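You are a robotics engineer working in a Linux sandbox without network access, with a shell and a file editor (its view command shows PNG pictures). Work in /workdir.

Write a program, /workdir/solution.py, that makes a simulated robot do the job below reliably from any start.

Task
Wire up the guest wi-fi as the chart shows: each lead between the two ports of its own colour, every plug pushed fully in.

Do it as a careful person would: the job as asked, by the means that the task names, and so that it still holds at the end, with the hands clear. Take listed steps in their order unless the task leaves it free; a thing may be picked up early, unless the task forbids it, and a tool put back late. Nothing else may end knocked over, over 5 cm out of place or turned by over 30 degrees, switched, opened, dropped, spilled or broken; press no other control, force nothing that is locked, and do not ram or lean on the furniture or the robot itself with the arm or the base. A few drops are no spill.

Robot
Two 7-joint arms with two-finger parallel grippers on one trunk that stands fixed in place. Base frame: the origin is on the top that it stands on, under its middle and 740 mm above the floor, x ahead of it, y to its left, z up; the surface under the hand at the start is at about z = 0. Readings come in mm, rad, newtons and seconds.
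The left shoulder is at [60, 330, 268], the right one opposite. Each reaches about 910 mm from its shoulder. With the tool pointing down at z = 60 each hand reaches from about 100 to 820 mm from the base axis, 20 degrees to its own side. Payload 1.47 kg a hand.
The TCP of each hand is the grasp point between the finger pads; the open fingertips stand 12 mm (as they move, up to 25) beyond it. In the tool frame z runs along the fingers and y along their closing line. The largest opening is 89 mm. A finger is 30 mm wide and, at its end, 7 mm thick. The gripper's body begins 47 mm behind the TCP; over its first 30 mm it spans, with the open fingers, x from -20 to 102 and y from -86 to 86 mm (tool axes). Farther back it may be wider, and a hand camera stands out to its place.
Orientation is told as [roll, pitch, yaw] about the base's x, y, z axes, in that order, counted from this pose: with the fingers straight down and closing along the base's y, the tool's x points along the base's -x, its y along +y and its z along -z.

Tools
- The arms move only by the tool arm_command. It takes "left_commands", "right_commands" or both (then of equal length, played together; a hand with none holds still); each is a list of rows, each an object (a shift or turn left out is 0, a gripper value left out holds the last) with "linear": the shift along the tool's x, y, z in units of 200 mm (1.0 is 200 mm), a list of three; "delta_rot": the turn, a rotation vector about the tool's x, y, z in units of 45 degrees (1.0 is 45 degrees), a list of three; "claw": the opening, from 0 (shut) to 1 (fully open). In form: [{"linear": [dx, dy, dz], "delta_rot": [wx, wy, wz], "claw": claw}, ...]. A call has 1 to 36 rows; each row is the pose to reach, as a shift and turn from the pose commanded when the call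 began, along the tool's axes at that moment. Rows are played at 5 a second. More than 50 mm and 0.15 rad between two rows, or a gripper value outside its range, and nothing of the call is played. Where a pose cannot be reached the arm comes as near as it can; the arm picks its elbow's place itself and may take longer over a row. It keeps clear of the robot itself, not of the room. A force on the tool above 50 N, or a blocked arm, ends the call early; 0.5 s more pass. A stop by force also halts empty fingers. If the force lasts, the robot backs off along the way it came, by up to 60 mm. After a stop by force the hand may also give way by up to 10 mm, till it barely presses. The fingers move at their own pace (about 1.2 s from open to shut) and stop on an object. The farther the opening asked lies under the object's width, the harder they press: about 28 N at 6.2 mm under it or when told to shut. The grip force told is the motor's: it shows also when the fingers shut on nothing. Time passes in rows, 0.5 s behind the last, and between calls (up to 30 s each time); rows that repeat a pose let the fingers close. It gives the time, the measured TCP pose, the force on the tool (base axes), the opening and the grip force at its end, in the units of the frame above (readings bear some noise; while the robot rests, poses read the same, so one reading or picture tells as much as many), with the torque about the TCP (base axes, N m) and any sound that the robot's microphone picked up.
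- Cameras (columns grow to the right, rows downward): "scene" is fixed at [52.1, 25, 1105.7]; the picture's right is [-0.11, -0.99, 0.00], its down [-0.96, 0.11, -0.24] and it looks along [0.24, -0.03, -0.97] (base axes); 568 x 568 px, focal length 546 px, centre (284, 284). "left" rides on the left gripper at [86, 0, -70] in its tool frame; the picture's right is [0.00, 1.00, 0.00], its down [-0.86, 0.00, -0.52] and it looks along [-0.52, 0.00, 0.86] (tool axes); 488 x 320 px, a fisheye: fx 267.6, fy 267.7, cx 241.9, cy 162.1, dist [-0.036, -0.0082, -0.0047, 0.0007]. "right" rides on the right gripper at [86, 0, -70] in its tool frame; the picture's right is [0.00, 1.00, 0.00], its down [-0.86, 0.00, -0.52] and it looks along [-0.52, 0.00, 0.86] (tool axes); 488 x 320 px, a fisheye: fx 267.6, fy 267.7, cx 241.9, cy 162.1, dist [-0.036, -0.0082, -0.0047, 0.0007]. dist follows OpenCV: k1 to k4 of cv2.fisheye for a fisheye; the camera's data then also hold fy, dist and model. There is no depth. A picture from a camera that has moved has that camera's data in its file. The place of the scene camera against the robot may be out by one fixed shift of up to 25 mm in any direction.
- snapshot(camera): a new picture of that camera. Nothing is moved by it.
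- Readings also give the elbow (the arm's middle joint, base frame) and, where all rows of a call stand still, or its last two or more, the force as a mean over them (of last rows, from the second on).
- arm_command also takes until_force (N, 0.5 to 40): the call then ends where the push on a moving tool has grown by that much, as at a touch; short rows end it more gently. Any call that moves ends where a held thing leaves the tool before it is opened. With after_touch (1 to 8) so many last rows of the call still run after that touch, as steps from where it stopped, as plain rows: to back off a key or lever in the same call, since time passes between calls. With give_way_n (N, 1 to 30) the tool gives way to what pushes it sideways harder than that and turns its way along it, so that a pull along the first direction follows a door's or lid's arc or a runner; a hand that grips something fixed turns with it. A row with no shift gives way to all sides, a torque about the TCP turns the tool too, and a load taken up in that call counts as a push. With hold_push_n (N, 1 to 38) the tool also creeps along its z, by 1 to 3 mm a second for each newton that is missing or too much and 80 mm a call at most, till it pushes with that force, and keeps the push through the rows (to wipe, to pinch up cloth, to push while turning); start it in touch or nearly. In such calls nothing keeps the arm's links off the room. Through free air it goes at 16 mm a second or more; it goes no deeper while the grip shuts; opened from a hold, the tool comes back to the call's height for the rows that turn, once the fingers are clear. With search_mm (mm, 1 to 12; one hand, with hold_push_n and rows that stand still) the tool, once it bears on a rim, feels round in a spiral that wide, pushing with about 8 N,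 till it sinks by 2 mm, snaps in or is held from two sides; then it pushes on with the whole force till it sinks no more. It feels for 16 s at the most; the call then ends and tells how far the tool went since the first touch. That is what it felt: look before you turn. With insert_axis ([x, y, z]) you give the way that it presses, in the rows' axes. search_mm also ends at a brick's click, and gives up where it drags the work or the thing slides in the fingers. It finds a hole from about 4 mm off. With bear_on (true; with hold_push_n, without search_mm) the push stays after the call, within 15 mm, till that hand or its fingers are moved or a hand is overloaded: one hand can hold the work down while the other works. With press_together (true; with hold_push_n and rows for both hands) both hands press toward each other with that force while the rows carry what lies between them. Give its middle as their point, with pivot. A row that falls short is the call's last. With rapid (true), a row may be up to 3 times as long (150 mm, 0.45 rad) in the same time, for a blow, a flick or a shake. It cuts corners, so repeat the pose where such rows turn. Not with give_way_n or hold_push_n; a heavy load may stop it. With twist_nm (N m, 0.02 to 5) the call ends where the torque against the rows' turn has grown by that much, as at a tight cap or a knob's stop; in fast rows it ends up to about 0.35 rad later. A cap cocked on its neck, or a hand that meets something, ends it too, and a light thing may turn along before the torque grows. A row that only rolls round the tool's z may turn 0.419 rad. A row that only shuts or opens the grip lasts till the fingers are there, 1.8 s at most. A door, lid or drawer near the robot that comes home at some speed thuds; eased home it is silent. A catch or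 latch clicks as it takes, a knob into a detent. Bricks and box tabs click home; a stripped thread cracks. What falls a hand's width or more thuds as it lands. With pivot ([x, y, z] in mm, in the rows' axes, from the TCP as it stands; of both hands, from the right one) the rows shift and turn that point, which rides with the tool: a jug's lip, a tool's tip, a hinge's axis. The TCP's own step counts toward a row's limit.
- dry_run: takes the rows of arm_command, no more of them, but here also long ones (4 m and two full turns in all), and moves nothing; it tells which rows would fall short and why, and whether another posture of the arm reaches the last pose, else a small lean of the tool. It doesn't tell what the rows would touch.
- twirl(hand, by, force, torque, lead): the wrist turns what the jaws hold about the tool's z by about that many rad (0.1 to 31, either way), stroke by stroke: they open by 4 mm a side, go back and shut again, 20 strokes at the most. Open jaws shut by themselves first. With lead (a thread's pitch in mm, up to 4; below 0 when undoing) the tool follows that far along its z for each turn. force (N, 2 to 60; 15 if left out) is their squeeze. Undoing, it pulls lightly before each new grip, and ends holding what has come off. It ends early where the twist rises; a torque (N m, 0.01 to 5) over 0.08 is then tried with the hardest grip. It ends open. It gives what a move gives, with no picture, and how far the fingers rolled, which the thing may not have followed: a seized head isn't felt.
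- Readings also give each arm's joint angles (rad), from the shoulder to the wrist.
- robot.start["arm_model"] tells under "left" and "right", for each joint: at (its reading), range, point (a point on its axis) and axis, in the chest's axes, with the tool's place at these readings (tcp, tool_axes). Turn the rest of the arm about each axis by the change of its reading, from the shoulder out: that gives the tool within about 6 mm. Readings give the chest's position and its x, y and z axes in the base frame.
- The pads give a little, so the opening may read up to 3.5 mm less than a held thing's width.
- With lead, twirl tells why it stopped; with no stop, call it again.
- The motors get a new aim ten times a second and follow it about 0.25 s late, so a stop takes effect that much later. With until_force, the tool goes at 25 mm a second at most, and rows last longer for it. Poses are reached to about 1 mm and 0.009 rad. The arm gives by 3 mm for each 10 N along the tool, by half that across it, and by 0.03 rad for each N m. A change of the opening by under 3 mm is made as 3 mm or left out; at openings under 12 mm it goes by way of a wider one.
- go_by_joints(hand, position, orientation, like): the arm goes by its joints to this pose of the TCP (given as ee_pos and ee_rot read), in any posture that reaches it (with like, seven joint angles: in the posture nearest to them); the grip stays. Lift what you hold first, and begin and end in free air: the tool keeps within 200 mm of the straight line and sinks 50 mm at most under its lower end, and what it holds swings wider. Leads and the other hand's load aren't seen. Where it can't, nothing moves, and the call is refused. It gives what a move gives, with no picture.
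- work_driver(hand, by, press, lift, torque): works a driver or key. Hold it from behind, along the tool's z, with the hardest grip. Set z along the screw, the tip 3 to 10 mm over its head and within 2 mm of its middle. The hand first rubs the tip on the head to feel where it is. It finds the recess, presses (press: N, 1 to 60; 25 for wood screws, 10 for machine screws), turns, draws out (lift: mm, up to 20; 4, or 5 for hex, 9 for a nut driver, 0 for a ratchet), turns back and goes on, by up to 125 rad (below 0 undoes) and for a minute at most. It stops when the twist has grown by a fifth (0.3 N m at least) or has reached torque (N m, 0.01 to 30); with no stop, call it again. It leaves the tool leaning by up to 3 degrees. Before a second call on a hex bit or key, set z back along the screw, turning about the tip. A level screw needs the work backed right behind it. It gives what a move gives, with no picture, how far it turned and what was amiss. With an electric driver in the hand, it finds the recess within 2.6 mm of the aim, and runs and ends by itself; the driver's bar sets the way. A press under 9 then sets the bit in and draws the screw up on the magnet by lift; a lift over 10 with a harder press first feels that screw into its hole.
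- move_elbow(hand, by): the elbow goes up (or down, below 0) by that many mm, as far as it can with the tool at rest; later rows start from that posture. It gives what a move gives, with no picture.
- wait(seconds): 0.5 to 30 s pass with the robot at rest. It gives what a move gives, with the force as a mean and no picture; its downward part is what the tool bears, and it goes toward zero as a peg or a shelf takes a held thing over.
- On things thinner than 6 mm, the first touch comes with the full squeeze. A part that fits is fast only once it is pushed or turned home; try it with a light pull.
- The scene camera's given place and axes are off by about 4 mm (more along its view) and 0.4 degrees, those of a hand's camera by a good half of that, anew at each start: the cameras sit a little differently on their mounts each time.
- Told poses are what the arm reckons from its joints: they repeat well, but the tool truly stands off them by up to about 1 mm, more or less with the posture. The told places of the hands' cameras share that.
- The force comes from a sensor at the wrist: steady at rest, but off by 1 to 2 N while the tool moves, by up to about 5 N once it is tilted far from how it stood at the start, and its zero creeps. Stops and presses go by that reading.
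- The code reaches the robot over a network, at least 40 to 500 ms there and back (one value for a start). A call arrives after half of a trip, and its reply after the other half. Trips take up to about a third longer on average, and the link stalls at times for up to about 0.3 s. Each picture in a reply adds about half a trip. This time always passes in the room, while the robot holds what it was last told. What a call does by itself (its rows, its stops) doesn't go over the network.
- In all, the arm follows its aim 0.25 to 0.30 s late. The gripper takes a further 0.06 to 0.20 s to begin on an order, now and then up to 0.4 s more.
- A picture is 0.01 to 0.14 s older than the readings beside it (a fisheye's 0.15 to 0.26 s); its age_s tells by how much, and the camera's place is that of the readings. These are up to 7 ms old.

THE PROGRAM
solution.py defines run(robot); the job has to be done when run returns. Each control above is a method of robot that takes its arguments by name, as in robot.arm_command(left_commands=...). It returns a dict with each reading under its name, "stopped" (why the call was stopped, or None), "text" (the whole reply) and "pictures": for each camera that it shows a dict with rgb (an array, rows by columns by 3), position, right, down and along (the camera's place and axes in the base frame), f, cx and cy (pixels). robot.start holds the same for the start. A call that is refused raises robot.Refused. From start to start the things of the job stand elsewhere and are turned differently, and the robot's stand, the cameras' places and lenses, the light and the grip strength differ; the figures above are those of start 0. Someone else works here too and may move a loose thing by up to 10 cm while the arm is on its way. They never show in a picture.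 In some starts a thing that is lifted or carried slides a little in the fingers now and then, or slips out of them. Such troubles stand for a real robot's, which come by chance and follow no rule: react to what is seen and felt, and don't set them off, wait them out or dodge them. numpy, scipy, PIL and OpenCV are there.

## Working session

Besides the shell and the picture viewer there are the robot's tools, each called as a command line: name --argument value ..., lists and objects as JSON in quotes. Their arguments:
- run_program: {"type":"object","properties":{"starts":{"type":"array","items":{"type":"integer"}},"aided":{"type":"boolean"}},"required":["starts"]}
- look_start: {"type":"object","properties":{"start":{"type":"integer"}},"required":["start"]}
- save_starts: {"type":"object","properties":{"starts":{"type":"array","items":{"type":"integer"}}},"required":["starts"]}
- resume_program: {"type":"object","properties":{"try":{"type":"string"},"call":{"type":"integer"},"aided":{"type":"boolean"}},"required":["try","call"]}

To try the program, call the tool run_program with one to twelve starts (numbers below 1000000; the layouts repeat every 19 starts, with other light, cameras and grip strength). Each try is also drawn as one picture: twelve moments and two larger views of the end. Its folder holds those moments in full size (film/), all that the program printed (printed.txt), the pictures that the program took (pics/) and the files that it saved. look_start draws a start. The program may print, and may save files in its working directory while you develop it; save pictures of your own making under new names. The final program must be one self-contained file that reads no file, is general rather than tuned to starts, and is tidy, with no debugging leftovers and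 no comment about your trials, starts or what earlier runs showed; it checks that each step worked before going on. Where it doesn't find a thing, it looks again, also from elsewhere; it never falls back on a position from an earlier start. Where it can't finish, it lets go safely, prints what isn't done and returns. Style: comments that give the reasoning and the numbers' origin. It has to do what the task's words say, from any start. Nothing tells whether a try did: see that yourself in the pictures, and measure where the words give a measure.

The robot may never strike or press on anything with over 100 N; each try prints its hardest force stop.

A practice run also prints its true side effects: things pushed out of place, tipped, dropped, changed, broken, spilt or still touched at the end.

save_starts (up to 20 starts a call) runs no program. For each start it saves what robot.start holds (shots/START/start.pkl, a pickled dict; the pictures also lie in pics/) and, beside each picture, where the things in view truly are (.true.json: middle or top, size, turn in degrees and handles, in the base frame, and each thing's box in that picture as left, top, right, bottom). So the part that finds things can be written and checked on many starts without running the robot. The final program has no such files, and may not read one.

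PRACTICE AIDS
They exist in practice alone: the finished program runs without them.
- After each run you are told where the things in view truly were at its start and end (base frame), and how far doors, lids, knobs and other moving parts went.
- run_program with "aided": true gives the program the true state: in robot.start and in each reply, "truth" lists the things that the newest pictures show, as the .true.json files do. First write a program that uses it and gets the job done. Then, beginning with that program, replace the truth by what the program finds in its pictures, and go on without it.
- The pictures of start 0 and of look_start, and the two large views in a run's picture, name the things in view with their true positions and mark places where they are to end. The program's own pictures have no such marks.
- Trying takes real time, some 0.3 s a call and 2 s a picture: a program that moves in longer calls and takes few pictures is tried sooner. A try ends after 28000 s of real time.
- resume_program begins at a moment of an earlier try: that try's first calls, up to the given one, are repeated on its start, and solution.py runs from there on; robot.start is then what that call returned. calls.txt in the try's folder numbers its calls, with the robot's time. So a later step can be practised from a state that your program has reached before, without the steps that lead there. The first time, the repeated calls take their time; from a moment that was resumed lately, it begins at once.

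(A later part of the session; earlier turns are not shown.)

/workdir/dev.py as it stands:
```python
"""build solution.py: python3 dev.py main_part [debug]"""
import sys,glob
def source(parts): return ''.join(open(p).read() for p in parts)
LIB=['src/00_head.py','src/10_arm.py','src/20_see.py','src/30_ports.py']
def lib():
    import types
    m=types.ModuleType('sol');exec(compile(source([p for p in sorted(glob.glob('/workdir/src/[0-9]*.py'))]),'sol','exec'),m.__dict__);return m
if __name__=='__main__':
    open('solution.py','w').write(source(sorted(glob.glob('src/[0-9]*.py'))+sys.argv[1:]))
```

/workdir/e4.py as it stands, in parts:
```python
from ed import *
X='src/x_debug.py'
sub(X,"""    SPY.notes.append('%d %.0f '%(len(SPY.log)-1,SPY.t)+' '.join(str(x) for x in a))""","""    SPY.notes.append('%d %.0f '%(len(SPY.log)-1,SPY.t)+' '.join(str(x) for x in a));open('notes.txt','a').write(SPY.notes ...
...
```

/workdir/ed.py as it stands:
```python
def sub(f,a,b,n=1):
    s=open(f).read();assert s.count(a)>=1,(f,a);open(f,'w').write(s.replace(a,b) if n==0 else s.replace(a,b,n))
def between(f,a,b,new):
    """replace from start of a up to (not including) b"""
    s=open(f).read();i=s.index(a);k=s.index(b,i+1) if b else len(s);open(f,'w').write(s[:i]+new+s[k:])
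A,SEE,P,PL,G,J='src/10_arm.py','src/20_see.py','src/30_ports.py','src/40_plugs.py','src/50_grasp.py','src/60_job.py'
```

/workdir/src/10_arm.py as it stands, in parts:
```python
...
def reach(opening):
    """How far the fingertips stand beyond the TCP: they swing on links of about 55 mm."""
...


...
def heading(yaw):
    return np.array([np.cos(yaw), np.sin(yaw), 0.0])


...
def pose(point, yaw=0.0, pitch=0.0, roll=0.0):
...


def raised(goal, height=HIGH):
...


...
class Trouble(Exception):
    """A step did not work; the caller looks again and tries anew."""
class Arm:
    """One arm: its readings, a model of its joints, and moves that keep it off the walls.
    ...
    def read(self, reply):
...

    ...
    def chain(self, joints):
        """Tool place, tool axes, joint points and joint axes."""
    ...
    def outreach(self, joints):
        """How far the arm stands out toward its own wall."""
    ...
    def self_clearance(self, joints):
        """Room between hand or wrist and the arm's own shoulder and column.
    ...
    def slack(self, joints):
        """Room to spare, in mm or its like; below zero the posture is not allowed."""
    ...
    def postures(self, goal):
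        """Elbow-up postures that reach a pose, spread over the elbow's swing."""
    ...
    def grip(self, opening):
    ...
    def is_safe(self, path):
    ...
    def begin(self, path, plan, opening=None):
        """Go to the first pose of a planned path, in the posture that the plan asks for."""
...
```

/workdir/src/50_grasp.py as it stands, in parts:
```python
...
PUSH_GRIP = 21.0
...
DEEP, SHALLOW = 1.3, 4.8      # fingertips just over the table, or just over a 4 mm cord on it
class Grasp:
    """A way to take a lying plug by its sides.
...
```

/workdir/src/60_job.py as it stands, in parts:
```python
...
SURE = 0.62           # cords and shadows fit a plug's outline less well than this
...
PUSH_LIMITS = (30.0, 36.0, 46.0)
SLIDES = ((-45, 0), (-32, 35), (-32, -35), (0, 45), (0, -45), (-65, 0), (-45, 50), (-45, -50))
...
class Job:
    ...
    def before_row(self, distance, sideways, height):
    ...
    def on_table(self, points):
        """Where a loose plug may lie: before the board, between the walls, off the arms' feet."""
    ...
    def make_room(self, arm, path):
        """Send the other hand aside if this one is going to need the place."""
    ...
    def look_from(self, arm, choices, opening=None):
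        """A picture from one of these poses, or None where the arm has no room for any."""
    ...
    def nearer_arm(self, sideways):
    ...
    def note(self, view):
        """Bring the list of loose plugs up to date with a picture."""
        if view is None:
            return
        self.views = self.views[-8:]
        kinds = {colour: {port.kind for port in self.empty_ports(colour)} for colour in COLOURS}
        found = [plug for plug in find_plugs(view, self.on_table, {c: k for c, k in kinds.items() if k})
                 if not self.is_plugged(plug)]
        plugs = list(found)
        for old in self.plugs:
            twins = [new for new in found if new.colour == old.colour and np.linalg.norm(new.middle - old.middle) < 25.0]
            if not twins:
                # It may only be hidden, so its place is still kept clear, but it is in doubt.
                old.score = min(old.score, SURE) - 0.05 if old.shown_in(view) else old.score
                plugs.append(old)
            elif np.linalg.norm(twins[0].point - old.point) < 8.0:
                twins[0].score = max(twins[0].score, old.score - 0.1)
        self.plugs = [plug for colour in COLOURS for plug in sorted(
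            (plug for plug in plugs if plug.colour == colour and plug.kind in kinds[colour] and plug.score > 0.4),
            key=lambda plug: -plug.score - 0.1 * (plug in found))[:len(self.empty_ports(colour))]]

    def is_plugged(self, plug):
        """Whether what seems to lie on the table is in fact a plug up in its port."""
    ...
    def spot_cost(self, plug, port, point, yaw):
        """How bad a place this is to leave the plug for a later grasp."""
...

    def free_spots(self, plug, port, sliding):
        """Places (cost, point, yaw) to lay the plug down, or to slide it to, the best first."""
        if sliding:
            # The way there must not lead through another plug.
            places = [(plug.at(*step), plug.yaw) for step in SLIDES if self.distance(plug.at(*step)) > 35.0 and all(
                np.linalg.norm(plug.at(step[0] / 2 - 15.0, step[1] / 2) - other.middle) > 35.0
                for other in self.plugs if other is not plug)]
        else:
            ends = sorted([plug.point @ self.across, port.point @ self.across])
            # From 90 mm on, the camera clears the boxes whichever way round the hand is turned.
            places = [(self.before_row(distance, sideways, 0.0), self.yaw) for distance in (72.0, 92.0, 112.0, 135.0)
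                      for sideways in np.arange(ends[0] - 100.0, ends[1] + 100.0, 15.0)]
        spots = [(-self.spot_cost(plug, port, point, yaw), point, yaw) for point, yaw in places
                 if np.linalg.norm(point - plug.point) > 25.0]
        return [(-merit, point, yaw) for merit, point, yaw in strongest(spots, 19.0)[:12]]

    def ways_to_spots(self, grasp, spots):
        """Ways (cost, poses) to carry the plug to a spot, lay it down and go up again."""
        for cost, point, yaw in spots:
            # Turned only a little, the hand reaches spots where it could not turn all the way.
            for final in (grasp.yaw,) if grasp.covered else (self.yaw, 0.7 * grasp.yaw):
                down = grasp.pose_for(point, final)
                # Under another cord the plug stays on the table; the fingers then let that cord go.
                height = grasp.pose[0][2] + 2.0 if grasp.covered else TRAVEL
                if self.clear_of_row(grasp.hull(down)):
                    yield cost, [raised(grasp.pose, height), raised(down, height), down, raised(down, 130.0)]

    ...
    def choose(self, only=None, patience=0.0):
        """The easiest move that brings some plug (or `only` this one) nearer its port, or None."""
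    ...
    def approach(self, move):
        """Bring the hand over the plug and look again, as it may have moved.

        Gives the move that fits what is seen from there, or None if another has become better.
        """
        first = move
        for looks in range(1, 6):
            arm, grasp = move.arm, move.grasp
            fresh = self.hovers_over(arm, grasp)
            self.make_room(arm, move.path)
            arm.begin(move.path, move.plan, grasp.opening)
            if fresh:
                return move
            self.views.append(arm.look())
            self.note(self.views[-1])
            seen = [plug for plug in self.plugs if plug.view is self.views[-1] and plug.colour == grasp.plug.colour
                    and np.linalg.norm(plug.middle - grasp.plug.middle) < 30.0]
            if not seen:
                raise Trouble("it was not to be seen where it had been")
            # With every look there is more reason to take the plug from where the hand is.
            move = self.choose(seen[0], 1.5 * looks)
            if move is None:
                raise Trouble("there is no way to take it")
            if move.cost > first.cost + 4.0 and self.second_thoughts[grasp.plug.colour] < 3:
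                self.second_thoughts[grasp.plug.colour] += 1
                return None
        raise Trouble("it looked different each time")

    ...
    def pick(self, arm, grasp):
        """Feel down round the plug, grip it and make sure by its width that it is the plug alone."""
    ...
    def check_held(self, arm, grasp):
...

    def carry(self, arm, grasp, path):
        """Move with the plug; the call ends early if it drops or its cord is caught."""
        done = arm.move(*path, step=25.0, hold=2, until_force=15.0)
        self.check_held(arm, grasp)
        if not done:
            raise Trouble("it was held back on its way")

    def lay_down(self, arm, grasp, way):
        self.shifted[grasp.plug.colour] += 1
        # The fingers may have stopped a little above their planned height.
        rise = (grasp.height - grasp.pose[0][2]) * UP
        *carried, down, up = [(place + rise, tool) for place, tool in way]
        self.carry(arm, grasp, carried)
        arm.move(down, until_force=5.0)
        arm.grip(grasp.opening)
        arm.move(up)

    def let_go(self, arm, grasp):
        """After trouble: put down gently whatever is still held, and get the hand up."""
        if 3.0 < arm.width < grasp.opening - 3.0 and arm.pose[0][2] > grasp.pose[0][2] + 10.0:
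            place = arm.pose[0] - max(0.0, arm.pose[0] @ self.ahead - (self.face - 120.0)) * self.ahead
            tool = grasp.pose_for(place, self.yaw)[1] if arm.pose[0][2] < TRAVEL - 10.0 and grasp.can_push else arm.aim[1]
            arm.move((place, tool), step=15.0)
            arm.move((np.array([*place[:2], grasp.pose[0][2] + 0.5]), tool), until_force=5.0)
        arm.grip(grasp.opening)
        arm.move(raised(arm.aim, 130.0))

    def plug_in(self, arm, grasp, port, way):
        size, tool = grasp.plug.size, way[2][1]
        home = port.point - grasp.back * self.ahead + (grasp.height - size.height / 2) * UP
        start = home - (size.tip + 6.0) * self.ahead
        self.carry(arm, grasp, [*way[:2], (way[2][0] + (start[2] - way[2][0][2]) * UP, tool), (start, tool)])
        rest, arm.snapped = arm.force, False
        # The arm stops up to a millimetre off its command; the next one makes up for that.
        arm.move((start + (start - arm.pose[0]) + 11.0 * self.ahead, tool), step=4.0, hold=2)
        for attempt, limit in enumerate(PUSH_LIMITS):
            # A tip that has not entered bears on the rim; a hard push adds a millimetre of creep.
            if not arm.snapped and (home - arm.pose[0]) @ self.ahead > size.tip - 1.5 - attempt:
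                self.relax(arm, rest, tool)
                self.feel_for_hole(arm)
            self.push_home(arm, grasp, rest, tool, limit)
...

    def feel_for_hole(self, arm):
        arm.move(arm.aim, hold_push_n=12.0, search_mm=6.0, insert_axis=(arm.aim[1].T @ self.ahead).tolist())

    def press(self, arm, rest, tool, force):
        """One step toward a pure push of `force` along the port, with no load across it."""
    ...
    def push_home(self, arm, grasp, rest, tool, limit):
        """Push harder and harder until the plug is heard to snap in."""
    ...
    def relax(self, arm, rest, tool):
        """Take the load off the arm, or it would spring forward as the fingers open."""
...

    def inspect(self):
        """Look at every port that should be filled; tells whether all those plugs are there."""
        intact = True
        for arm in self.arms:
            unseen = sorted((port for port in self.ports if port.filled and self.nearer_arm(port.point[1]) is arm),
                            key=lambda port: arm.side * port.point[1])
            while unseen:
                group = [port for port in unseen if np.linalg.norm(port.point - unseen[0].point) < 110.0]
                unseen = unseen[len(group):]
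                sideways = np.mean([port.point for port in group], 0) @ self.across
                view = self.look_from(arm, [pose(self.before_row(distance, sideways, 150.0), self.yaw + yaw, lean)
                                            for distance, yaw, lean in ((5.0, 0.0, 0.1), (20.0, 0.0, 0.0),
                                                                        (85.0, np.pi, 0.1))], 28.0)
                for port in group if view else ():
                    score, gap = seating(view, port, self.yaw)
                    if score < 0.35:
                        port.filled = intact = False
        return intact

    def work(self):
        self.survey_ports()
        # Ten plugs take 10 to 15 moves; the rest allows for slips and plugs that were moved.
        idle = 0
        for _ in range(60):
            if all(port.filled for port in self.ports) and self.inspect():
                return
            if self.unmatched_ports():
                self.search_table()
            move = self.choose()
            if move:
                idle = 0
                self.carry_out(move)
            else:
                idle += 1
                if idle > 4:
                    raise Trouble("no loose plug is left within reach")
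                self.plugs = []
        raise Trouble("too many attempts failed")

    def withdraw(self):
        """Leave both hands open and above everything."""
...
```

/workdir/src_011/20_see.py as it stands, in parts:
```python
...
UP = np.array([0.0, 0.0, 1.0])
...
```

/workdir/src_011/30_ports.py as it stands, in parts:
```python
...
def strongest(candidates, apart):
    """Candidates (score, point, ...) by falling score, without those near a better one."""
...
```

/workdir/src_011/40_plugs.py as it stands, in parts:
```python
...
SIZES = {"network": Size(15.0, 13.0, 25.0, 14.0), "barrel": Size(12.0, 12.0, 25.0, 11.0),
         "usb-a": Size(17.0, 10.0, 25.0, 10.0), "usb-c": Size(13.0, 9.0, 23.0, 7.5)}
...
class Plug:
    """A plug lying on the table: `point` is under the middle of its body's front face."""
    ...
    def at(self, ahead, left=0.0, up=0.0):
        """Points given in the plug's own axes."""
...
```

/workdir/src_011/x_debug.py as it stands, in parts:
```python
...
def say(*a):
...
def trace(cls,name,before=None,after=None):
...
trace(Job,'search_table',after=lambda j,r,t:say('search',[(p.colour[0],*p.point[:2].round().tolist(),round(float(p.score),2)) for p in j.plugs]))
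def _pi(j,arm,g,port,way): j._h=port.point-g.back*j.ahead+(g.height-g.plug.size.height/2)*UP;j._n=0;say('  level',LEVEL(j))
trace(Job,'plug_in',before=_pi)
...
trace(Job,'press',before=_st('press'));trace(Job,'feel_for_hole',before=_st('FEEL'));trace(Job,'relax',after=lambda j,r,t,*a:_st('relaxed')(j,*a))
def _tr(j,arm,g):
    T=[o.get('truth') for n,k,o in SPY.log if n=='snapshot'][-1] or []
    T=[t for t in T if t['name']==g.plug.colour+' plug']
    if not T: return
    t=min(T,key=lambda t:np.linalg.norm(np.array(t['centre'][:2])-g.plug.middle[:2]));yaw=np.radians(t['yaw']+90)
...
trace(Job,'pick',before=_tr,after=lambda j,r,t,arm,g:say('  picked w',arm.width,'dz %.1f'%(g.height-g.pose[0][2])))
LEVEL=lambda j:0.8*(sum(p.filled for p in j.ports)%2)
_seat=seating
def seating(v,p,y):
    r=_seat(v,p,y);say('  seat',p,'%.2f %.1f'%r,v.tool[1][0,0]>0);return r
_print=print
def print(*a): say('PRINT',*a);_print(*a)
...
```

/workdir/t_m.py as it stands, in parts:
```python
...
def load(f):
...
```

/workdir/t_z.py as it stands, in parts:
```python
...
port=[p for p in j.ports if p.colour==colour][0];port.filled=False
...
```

```bash
cd /workdir; ls shots | tr '\n' ' '; cat t_lay.py | head -20; python3 - <<'E'
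import json,glob,numpy as np
for s in range(19):
    fs=glob.glob(f'shots/{s}/**/*.true.json',recursive=True);T={}
    for f in fs:
        d=json.load(open(f));d=d if isinstance(d,list) else d.get('things',d)
        for t in d:
            if 'plug' in t['name']: T[(t['name'],tuple(np.round(t['centre'])))]=t
    out=[]
    for t in T.values():
        c=np.array(t['centre']);r=np.hypot(c[0]-60,abs(c[1])-330)
        if r<235 or c[0]<240: out.append('%s(%d,%d) r%d y%d'%(t['name'][0],c[0],c[1],r,(t['yaw']+270)%360-180))
    print(s,len(T),' '.join(out))
E
```

```text
0 1 10 11 12 13 14 15 16 17 18 2 3 4 5 6 7 8 9 import pickle,json,numpy as np
for s in range(19):
    st=pickle.load(open(f'shots/{s}/start.pkl','rb'))
    T={}
    for c in ('scene','left','right'):
        for t in json.load(open(f'shots/{s}/pics/000_{c}.true.json'))['things']:
            T[(t['name'],tuple(np.round(t.get('centre',t.get('top',[0,0,0])))))]=t
    if s==0:
        for t in T.values(): print({k:v for k,v in t.items() if k!='box'})
    b=[t for t in T.values() if 'router' in t['name']]
    print(s,np.round(st['left_ee_pos']),np.round(st['right_ee_pos']),[(t['name'],t.get('centre'),t.get('yaw')) for t in b][:1])
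    print('    ',[(t['name'][0],int(t['centre'][0]),int(t['centre'][1]),int((t['yaw']+90+180)%360-180)) for t in sorted(T.values(),key=lambda t:t['name']) if 'plug' in t['name']])
0 10 y(281,251) r234 y13
1 10 r(260,-273) r207 y-4 w(242,-414) r200 y10
2 10 g(252,424) r213 y-34 w(230,-224) r200 y-13
3 10 g(222,191) r213 y4 g(230,72) r308 y4
4 10 
5 10 
6 10 
7 10 y(234,73) r310 y19
8 10 g(282,307) r223 y-33 y(293,360) r234 y27 w(274,-235) r234 y13
9 10 y(222,145) r245 y18 w(277,-308) r218 y-29
10 10 y(235,142) r256 y18
11 10 r(235,102) r287 y-8 r(214,-57) r313 y-8 w(238,-93) r296 y-2 w(234,-222) r204 y-2
12 10 g(278,352) r219 y-40 w(260,-285) r205 y29
13 10 g(251,291) r194 y15 w(238,-443) r210 y39
14 10 g(272,415) r228 y31 y(227,153) r243 y12
15 10 
16 10 r(248,-242) r207 y-16
17 10 y(211,41) r326 y29 w(175,-382) r126 y35
18 10 
```

```bash
cd /workdir; cat > t_z2.py <<'E'
from t_m import *
import sys
f=[f for f in C if 'start'+sys.argv[1]+'/' in f][0];j,V,L=load(f);x,y,yaw=eval(sys.argv[2]);arm=j.nearer_arm(y)
print(arm.limits.T)
def parts(a,joints):
    points=a.chain(joints)[2]
    free=np.minimum(joints-a.limits[:,0],a.limits[:,1]-joints)-S.JOINT_MARGINS
    wall=a.wall-S.WALL_MARGIN-a.outreach(joints)
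    own=a.self_clearance(joints)+np.clip((wall-S.SWING)/2,0,15)
    return np.column_stack([wall,own,free*300,(a.side*points[:,2:4,1]).min(1)-150,points[:,3,2]-400,S.CHART-points[:,5,0]])
names='wall own j1 j2 j3 j4 j5 j6 j7 mast elbz chart'.split()
sl=S.Arm.slack;S.Arm.slack=lambda s,q:np.ones(len(q))
p=S.Plug('white','usb-c',np.array([x,y,0.])+12*S.heading(np.radians(yaw)),np.radians(yaw),.9,V[0])
for back,lean,skew,e in S.STYLES:
    if abs(lean)<.4: continue
    for flip in (False,True):
        g=S.Grasp(p,back,1.3,13,lean,skew,flip);out=[]
        for ps in (g.pose,g.hover,S.raised(g.hover)):
            Q=arm.postures(ps)
            if not len(Q): out.append('none');continue
            P=parts(arm,Q);b=np.argmax(P.min(1));k=np.argsort(P[b])[:2];out.append(' '.join('%s %.0f'%(names[i],P[b,i]) for i in k))
        if float(out[0].split()[1] if out[0]!='none' else -99)>-40: print(g.style,' | '.join(out))
E
python3 t_z2.py 17 '(175,-382,30)'; python3 t_z2.py 3 '(170,340,0)'
```

```text
[[-3.05 -2.02 -3.05 -0.05 -3.05 -1.66 -3.05]
 [ 3.05  2.06  3.05  3.16  3.05  3.11  3.05]]
(13.0, 1.3, 0.45, 0.0, False) own 0 j7 1 | own 10 j4 42 | own 10 mast 72
(13.0, 1.3, 0.45, 0.0, True) own 10 j4 11 | own 10 j4 34 | own 10 j4 69
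(5.0, 1.3, 0.58, 0.0, False) own 6 j7 31 | own 28 j7 46 | own 28 j7 66
(5.0, 1.3, 0.58, 0.0, True) own 27 j4 45 | own 27 j4 67 | own 27 j4 90
(8.0, 1.3, 0.7, 0.0, False) own 12 j7 48 | own 33 j7 37 | own 39 j7 47
(8.0, 1.3, 0.7, 0.0, True) own 33 j4 67 | own 33 j4 88 | own 33 j4 106
(12.0, 1.3, 0.5, -0.8, False) own -5 j7 6 | own 14 j7 15 | own 4 j7 4
(12.0, 1.3, 0.5, -0.8, True) j4 43 own 46 | j4 73 own 78 | own 70 j4 97
(12.0, 1.3, 0.5, -0.45, False) own -12 j7 -10 | own 19 j7 22 | own 16 j7 21
(12.0, 1.3, 0.5, -0.45, True) j4 38 own 41 | own 53 j4 68 | own 53 j4 91
(12.0, 1.3, 0.5, 0.45, False) j4 -11 j7 -11 | own 21 j4 21 | own 12 j4 64
(12.0, 1.3, 0.5, 0.45, True) own -22 j4 -9 | own -22 j4 14 | own -22 j4 46
(12.0, 1.3, 0.7, -0.8, True) own 93 j4 95 | own 93 j4 119 | own 84 j4 133
(12.0, 1.3, 0.7, -0.45, False) j7 -6 own 10 | j7 10 own 10 | j7 22 own 24
(12.0, 1.3, 0.7, -0.45, True) own 67 j4 86 | own 67 j4 110 | own 67 j4 126
(12.0, 1.3, 0.7, 0.45, False) own 5 j7 16 | own 27 j4 67 | own 27 mast 99
(12.0, 1.3, 0.7, 0.45, True) own -11 j4 31 | own -11 j4 47 | own -11 j4 64
(12.0, 1.3, 0.7, 0.8, False) own -15 j7 -12 | own 22 j4 30 | own 12 j4 64
(12.0, 1.3, 0.7, 0.8, True) own -35 j4 -15 | own -35 j4 13 | own -35 j4 33
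(12.0, 1.3, -0.6, 0.45, False) own -35 j4 -12 | own -35 mast -29 | own -36 mast -25
(12.0, 1.3, -0.6, 0.45, True) own -22 j4 -21 | mast -1 own 0 | own -18 mast -16
(12.0, 1.3, -0.6, 0.8, False) own -20 j4 11 | own -20 mast -9 | own -21 mast -14
(12.0, 1.3, -0.6, 0.8, True) own 4 j4 5 | own 13 j7 17 | own 6 mast 57
[[-3.05 -2.02 -3.05 -0.05 -3.05 -1.66 -3.05]
 [ 3.05  2.06  3.05  3.16  3.05  3.11  3.05]]
(13.0, 1.3, 0.45, 0.0, False) own -38 wall -28 | own -9 j7 1 | own -24 j7 -17
(13.0, 1.3, 0.45, 0.0, True) j4 12 own 15 | wall 44 own 46 | own 37 wall 41
(5.0, 1.3, 0.58, 0.0, False) own -16 j7 -4 | j7 -5 own -3 | own -11 j7 -9
(5.0, 1.3, 0.58, 0.0, True) wall 43 j4 55 | wall 44 own 56 | wall 44 own 44
(8.0, 1.3, 0.7, 0.0, False) own -5 j7 4 | own -13 j7 -12 | j7 -13 own -12
(8.0, 1.3, 0.7, 0.0, True) wall 42 own 45 | wall 44 own 58 | wall 44 own 45
(12.0, 1.3, 0.5, -0.8, False) own -31 j4 2 | own -16 wall 43 | own -16 wall 50
(12.0, 1.3, 0.5, -0.8, True) own -6 j4 3 | own -6 j4 37 | own -6 wall 0
(12.0, 1.3, 0.5, -0.45, True) j4 19 wall 21 | own 23 wall 45 | own 17 wall 17
(12.0, 1.3, 0.5, 0.45, True) own 13 wall 14 | mast 19 wall 19 | own 12 wall 13
(12.0, 1.3, 0.5, 0.8, False) own -38 wall -30 | own -36 j7 -33 | wall -44 j7 -42
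(12.0, 1.3, 0.5, 0.8, True) wall 2 own 3 | mast -4 wall -3 | wall -7 mast -5
(12.0, 1.3, 0.7, -0.8, False) own -22 wall 47 | own 10 j7 17 | own 10 j7 15
(12.0, 1.3, 0.7, -0.8, True) own 9 wall 13 | own 9 wall 47 | own 8 wall 12
(12.0, 1.3, 0.7, -0.45, False) own -22 mast 54 | own 2 j7 3 | own 8 j7 11
(12.0, 1.3, 0.7, -0.45, True) own 37 wall 42 | own 37 wall 41 | own 28 wall 34
(12.0, 1.3, 0.7, 0.45, False) wall -34 j7 -25 | j7 -30 wall -26 | own -37 j7 -36
(12.0, 1.3, 0.7, 0.45, True) wall -11 own 6 | wall 5 mast 7 | own 2 wall 4
(12.0, 1.3, 0.7, 0.8, True) wall -34 own -4 | wall -23 mast -21 | wall -30 mast -12
```

```bash
cd /workdir; cat > e2.py <<'E'
from ed import *
between(J,'    def free_spots','    def ways_to_spots','''    def free_spots(self, plug, port, sliding):
        """Places (cost, point) to lay the plug down, or to slide it to."""
        if sliding:
            # The way there must not lead through another plug.
            rows = [[plug.at(*step)] for step in SLIDES if self.distance(plug.at(*step)) > 35.0 and all(
                np.linalg.norm(plug.at(step[0] / 2 - 15.0, step[1] / 2) - other.middle) > 35.0
                for other in self.plugs if other is not plug)]
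        else:
            # From 90 mm on, the camera clears the boxes whichever way round the hand is turned;
            # a hand that leans far over needs twice that.
            ends = sorted([plug.point @ self.across, port.point @ self.across])
            rows = [[self.before_row(distance, sideways, 0.0) for sideways in np.arange(ends[0] - 100.0, ends[1] + 100.0, 15.0)]
                    for distance in (72.0, 92.0, 112.0, 135.0, 165.0, 195.0)]
        return [(-merit, point) for row in rows for merit, point in strongest(
            [(-self.spot_cost(plug, port, point, plug.yaw if sliding else self.yaw), point)
             for point in row if np.linalg.norm(point - plug.point) > 25.0], 25.0)[:4]]

''')
sub(J,'for cost, point, yaw in spots:','for cost, point in spots:')
E
python3 e2.py; export OMP_NUM_THREADS=1 OPENBLAS_NUM_THREADS=1; time (timeout 570 python3 t_z.py 3 1 green '[130,170,210]' '[200,270,340,410]' > z1.txt 2>&1 &  timeout 570 python3 t_z.py 17 -1 white '[130,170,210]' '[240,310,380,450]' > z2.txt 2>&1; wait); cat z1.txt z2.txt
```

```text
[('g', 179), ('g', 279), ('y', 99), ('y', 0), ('b', -234), ('b', -74), ('r', -145), ('r', -394), ('w', -475), ('w', -294)] [494, 696]
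130 kmmmmkkmmm | .kmmmk.kkm |            | ..........
170 kmmmmmkmmm | kkmmmmkkmm | kkkmmmkkkm | ...mkk...k
210 mmmmmmmmmm | kmmmmmkmmm | kkmmmmkkmm | .kmmkk.kmk
[('g', 179), ('g', 279), ('y', 99), ('y', 0), ('b', -235), ('b', -75), ('r', -145), ('r', -395), ('w', -475), ('w', -295)] [496, 688]
130 mmkkmmmmmm |            | kkmmmkkkmm | mmmmmmmmmm
170 mmkmmmmmmm | mkkmmmmmkm | kkmmmmmkmm | mmmmmmmmmm
210 mmmmmmmmmm | mmmmmmmmmm | mmmmmmmmmm | mmmmmmmmmm
real	6m19.112s
user	10m20.096s
sys	0m0.755s
```

```bash
cd /workdir; sed -n 197,216p runs/011_start17/calls.txt | cut -c1-200; python3 - <<'E'
import pickle,numpy as np
L=pickle.load(open('runs/011_start17/log.pkl','rb'))
for k in range(202,216):
    n,kw,o=L[k]
    if n!='snapshot': print(k,n,o['right_ee_pos'],np.round(o['right_ee_rot'],2),o['right_wrist_force'],o['right_torque'],o['right_width'])
E
cat > solution.py <<'E'
import numpy as np,pickle
def run(robot):
    for c in ('scene','right','left'): robot.snapshot(camera=c)
E
```

```text
197 394.0 s arm_command
198 395.8 s arm_command
199 395.9 s snapshot
200 407.3 s arm_command
201 411.8 s arm_command
202 411.9 s snapshot
203 413.6 s arm_command
204 417.4 s arm_command
205 418.3 s arm_command
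206 419.9 s arm_command
207 428.8 s arm_command
208 430.1 s arm_command
209 431.8 s arm_command
210 434.4 s arm_command
211 435.5 s arm_command
212 436.7 s arm_command
213 438.0 s arm_command
214 440.2 s arm_command
215 441.3 s arm_command
216 443.5 s arm_command
203 arm_command [292.0, -148.4, 94.7] [-0.01  0.   -0.84] [0.3, 0.5, -0.2] [-0.08, 0.04, 0.0] 28.8
204 arm_command [292.6, -148.3, 28.3] [-0.01  0.   -0.84] [-0.4, 0.0, 2.9] [-0.1, 0.1, 0.01] 29.3
205 arm_command [292.1, -148.2, 29.1] [ 0.01 -0.   -0.83] [-0.1, 0.9, 0.3] [-0.11, 0.01, -0.01] 29.3
206 arm_command [292.2, -148.2, 29.5] [ 0.01 -0.   -0.83] [0.4, 0.7, 1.2] [-0.07, 0.05, -0.03] 15.6
207 arm_command [325.1, -32.2, 93.6] [-0.02 -0.01 -0.12] [3.3, -4.2, -1.6] [-0.26, -0.09, -0.04] 15.2
208 arm_command [304.0, -39.9, 92.1] [-0.04 -0.03 -0.15] [26.0, -17.9, -5.7] [-0.66, -0.63, -0.37] 15.2
209 arm_command [308.7, -39.8, 79.0] [-0.03 -0.04 -0.16] [8.6, -6.3, -0.5] [-0.24, -0.17, -0.12] 15.2
210 arm_command [311.8, -40.8, 79.4] [-0.04 -0.05 -0.16] [3.0, -2.2, -0.4] [-0.16, 0.0, -0.01] 27.9
211 arm_command [310.7, -46.1, 122.3] [-0.04 -0.04 -0.16] [16.5, -10.6, -12.2] [-0.47, -0.44, -0.12] 26.8
212 arm_command [310.8, -45.9, 122.4] [-0.05 -0.04 -0.16] [16.4, -10.5, -12.0] [-0.47, -0.44, -0.12] 26.8
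213 arm_command [336.0, -60.9, 153.2] [-0.08  0.11 -0.1 ] [10.4, -7.1, -15.5] [-0.43, -0.42, -0.11] 27.3
214 arm_command [338.1, -265.6, 191.7] [0.02 0.01 0.01] [0.2, 0.5, -0.1] [-0.07, 0.02, 0.0] 24.4
215 arm_command [340.8, -269.5, 190.5] [0. 0. 0.] [0.0, 0.7, -0.3] [-0.11, 0.0, 0.0] 24.4
```

resume_program --try "011_start17" --call 211 --aided true

```text
start 17: the program ran to its end; ended at 436 s after 3 calls; force stops 0; side effects: wifi blue lead is still touched; picture: runs/012_start17/film.png
truly, at the start (base frame, mm): green lead middle [245.0, 166.0, 3.0]; green plug middle [356.0, 194.0, 7.0], turned -107.0 degrees; green plug middle [322.0, 80.0, 7.0], turned -107.0 degrees; yellow lead middle [154.0, -59.0, 3.0]; yellow plug middle [211.0, 41.0, 7.0], turned -61.0 degrees; yellow plug middle [269.0, -65.0, 7.0], turned -61.0 degrees; blue lead middle [242.0, -8.0, 3.0]; blue plug middle [365.0, 11.0, 7.0], turned -115.0 degrees; blue plug middle [305.0, -116.0, 7.0], turned -115.0 degrees; red lead middle [252.0, -288.0, 3.0]; red plug middle [350.0, -195.0, 6.0], turned -83.0 degrees; red plug middle [370.0, -354.0, 6.0], turned -83.0 degrees; white lead middle [129.0, -493.0, 3.0]; white plug middle [175.0, -382.0, 5.0], turned -55.0 degrees; white plug middle [250.0, -488.0, 5.0], turned -55.0 degrees
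truly, at the end (base frame, mm): green lead middle [289.0, 206.0, 18.0]; green plug middle [359.0, 232.0, 7.0], turned -111.0 degrees; green plug middle [408.0, 180.0, 50.0], turned -90.0 degrees; yellow lead middle [279.0, 67.0, 17.0]; yellow plug middle [408.0, 100.0, 50.0], turned -90.0 degrees; yellow plug middle [323.0, -38.0, 7.0], turned -121.0 degrees; blue lead middle [329.0, -111.0, 79.0]; blue plug middle [407.0, -74.0, 51.0], turned -93.0 degrees; blue plug middle [408.0, -234.0, 50.0], turned -92.0 degrees; red lead middle [314.0, -269.0, 28.0]; red plug middle [407.0, -145.0, 50.0], turned -90.0 degrees; red plug middle [407.0, -395.0, 50.0], turned -91.0 degrees; white lead middle [245.0, -489.0, 17.0]; white plug middle [178.0, -376.0, 5.0], turned -12.0 degrees; white plug middle [406.0, -475.0, 50.0], turned -90.0 degrees
```

```bash
cd /workdir; ls runs/012_start17/pics | tail; python3 - <<'E'
import cv2,glob,numpy as np
P=sorted(glob.glob('runs/012_start17/pics/*.png'))[-3:];print(P)
im=[cv2.imread(p) for p in P]
sc=[i for i in im if i.shape[0]==568][0];h=[i for i in im if i.shape[0]!=568]
a=cv2.resize(sc[130:380,220:470],(640,640),interpolation=cv2.INTER_CUBIC)
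cv2.imwrite('view/a.png',np.hstack([a,np.vstack(h[:2])]))
E
```

```text
251_scene.json
251_scene.png
252_right.json
252_right.png
253_left.json
253_left.png
['runs/012_start17/pics/251_scene.png', 'runs/012_start17/pics/252_right.png', 'runs/012_start17/pics/253_left.png']
```

View /workdir/view/a.png

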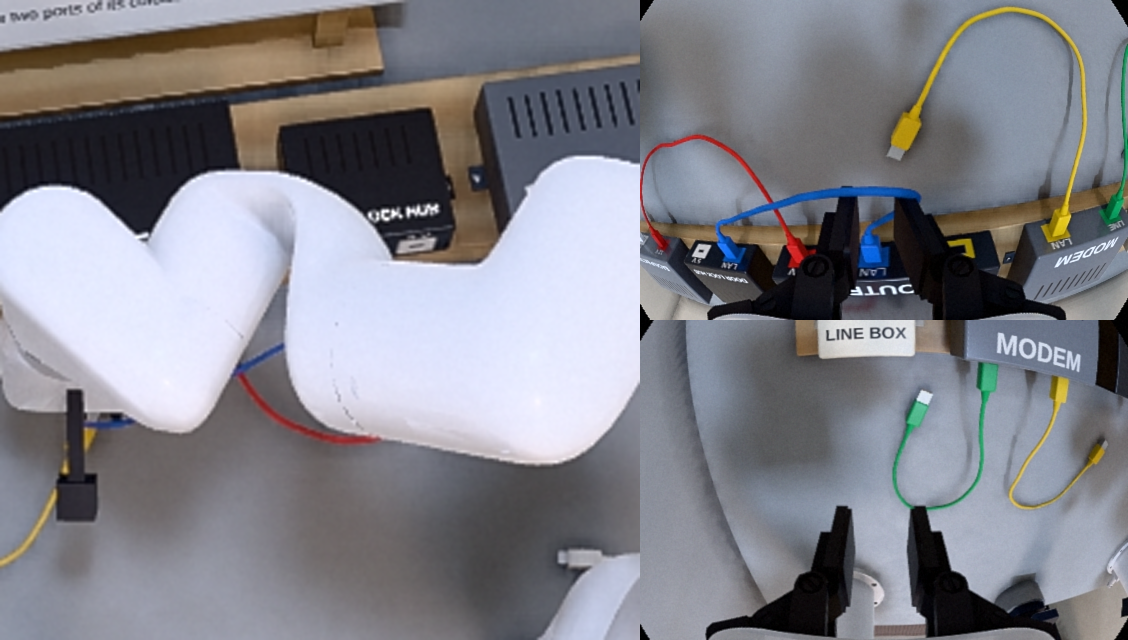

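```bash
cd /workdir; cat > e3.py <<'E'
from ed import *
between(J,'''            seen = [plug for plug in self.plugs if plug.view is self.views[-1]''','''            if move is None:
                raise Trouble("there is no way''','''            seen = [plug for plug in self.plugs if plug.view is self.views[-1] and plug.colour == grasp.plug.colour
                    and np.linalg.norm(plug.middle - grasp.plug.middle) < 30.0 and plug.score > SURE - 0.1]
            if not seen:
                self.plugs = [plug for plug in self.plugs if plug is not grasp.plug]
                raise Trouble("it was not to be seen where it had been")
            # With every look there is more reason to take the plug from where the hand is.
            move = self.choose(seen[0], 1.5 * looks ** 2)
''')
sub(J,'''                 if not self.is_plugged(plug)]''','''                 if self.on_table(plug.middle) and not self.is_plugged(plug)]''')
sub(J,'''                self.plugs = []
        raise Trouble("too many''','''                for plug in self.plugs:
                    plug.score = min(plug.score, SURE)
        raise Trouble("too many''')
between(J,'    def carry(self','    def feel_for_hole','''    def carry(self, arm, grasp, path):
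        """Move with the plug; the call ends early if it drops or a cord is caught."""
        done = arm.move(*path, step=25.0, hold=2, until_force=15.0)
        self.check_held(arm, grasp)
        if not done:
            self.give_way(arm)
            raise Trouble("it was held back on its way")

    def give_way(self, arm):
        """Follow the sideways pull of a caught cord, but not up to the boxes."""
        pull = arm.force * (1.0, 1.0, 0.0)
        place = arm.pose[0] + 25.0 * pull / max(np.linalg.norm(pull), 4.0)
        goal = place - max(0.0, 60.0 - self.distance(place)) * self.ahead, arm.aim[1]
        if arm.is_safe([goal]):
            arm.move(goal)

    def release(self, arm, opening):
        """Open and rise. A loop of cord that has got round the fingers drops off once it is slack."""
        arm.grip(opening)
        for _ in range(6):
            if arm.move(raised(arm.aim, 130.0), until_force=8.0) and np.linalg.norm(arm.force[:2]) < 7.0:
                return
            self.give_way(arm)

    def lay_down(self, arm, grasp, way):
        self.shifted[grasp.plug.colour] += 1
        # The fingers may have stopped a little above their planned height.
        rise = (grasp.height - grasp.pose[0][2]) * UP
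        *carried, down, _ = [(place + rise, tool) for place, tool in way]
        self.carry(arm, grasp, carried)
        arm.move(down, until_force=5.0)
        self.release(arm, grasp.opening)

    def let_go(self, arm, grasp):
        """After trouble: put down gently whatever is still held, and get the hand up."""
        floor = grasp.pose[0][2] + 0.5
        if 2.3 < arm.width < grasp.opening - 3.0 and arm.pose[0][2] > floor + 10.0:
            distance = self.distance(arm.pose[0])
            if distance < 75.0:
                # Close to the boxes the plug would be hard to take again.
                goal = arm.pose[0] - (115.0 - distance) * self.ahead, arm.aim[1]
                if arm.is_safe([goal]):
                    arm.move(goal, until_force=12.0)
            # A cord that brushes the plug may end the first way down.
            for _ in range(2):
                if arm.pose[0][2] > floor + 10.0:
                    arm.move((np.array([*arm.pose[0][:2], floor]), arm.aim[1]), until_force=5.0)
        self.release(arm, grasp.opening)

    def plug_in(self, arm, grasp, port, way):
        size, tool = grasp.plug.size, way[2][1]
        home = port.point - grasp.back * self.ahead + (grasp.height - size.height / 2) * UP
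        start = home - (size.tip + 6.0) * self.ahead
        self.carry(arm, grasp, [*way[:2], (way[2][0] + (start[2] - way[2][0][2]) * UP, tool), (start, tool)])
        rest, arm.snapped = arm.force, False
        # The arm stops up to a millimetre off its command; the next one makes up for that.
        arm.move((start + (start - arm.pose[0]) + 11.0 * self.ahead, tool), step=4.0, hold=2)

        def depth():
            """How far the tip is in the hole, if the plug has kept its place in the fingers."""
            return size.tip + (arm.pose[0] - home) @ self.ahead

        for attempt, limit in enumerate(PUSH_LIMITS):
            # On the rim, each hard push lets the plug creep back by about a millimetre.
            if not arm.snapped and depth() < 1.5 + attempt:
                self.relax(arm, rest, tool)
                self.feel_for_hole(arm)
            if depth() > 1.5:
                self.push_home(arm, grasp, rest, tool, limit)
            if not arm.snapped:
                # A wedged plug often goes home just as the load comes off.
                self.relax(arm, rest, tool)
            # 4.5 mm past home, the plug has slid back and the fingers are about to bear on the box.
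            if arm.snapped or depth() > size.tip + 4.5:
                break
        if not arm.snapped:
            arm.move((arm.pose[0] - (size.tip + 12.0) * self.ahead, tool), step=8.0)
            raise Trouble("it would not go into the " + str(port))
        # The snap comes a few millimetres before the end; a moderate push takes up the rest.
        self.press(arm, rest, tool, 15.0)
        self.relax(arm, rest, tool)
        port.filled = True
        self.release(arm, size.width + 12.0)

''')
between(J,'    def inspect(self)','    def work(self)','''    def inspect(self):
        """Look at every plug that should be in, and press on those that do not look it."""
        for arm in self.arms:
            unseen = sorted((port for port in self.ports if port.filled and self.nearer_arm(port.point[1]) is arm),
                            key=lambda port: arm.side * port.point[1])
            while unseen:
                group = [port for port in unseen if np.linalg.norm(port.point - unseen[0].point) < 110.0]
                unseen = unseen[len(group):]
                sideways = np.mean([port.point for port in group], 0) @ self.across
                # Only a camera nearly straight over a plug shows the gap between it and its box.
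                view = self.look_from(arm, [pose(self.before_row(distance, sideways, 150.0), self.yaw + yaw, lean)
                                            for distance, yaw, lean in ((-30.0, 0.0, 0.2), (95.0, np.pi, 0.1),
                                                                        (-10.0, 0.0, 0.1))], 28.0)
                for port in group if view else ():
                    score, gap = seating(view, port, self.yaw)
                    if score < 0.35 or gap > 2.5:
                        self.press_again(arm, port, max(gap, 0.0) * (score > 0.35))

    def press_again(self, arm, port, gap):
        """Take hold of a plug in its port and push; where there is none, the port counts as empty."""
        point = port.point - gap * self.ahead - SIZES[port.kind].height / 2 * UP
        plug = Plug(port.colour, port.kind, point, self.yaw, 1.0, None)
        for flip in (False, True):
            grasp = Grasp(plug, PUSH_GRIP, DEEP, 13.0, 0.0, 0.0, flip)
            path = [raised(grasp.pose, 130.0), grasp.pose, (grasp.pose[0] + 20.0 * self.ahead, grasp.pose[1])]
            plan = arm.plan(path)
            if plan:
                self.make_room(arm, path)
                arm.begin(path, plan, grasp.opening)
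                try:
                    self.pick(arm, grasp)
                    rest, arm.snapped = arm.force, False
                    self.push_home(arm, grasp, rest, grasp.pose[1], PUSH_LIMITS[0])
                    self.relax(arm, rest, grasp.pose[1])
                except Trouble as trouble:
                    print("%s plug: %s" % (port.colour, trouble))
                    port.filled = arm.width > 8.0       # anything thinner is no plug
                return self.release(arm, grasp.opening)

''')
sub(J,'''            if all(port.filled for port in self.ports) and self.inspect():
                return
''','''            if all(port.filled for port in self.ports):
                self.inspect()
                if all(port.filled for port in self.ports):
                    return
''')
D='src/x_debug.py'
sub(D,";say('  level',LEVEL(j))","")
sub(D,"LEVEL=lambda j:0.8*(sum(p.filled for p in j.ports)%2)\n","""trace(Job,'give_way',before=lambda j,arm:say('  GIVEWAY',arm.pose[0].round(),arm.force))
def _pa(j,arm,port,gap): j._h=port.point-21*j.ahead+(DEEP+reach(15)-SIZES[port.kind].height/2)*UP;say('  AGAIN',port,gap)
trace(Job,'press_again',before=_pa)
""")
sub(D,"    r=_seat(v,p,y);say('  seat',p,'%.2f %.1f'%r,v.tool[1][0,0]>0);return r","    r=_seat(v,p,y);say('  seat',p,'%.2f %.1f'%r,v.tool[1][0,0]>0);return (r[0],2.6) if p.colour=='green' or p.kind=='usb-a' else r")
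sub(D,"def _tr(j,arm,g):\n","def _tr(j,arm,g):\n    if g.plug.view is None: return\n")
E
python3 e3.py; python3 dev.py src/x_debug.py; python3 -c "import ast;ast.parse(open('solution.py').read())"; python3 -m pyflakes solution.py 2>&1 | head
```

```text
python3.13: No module named pyflakes
```

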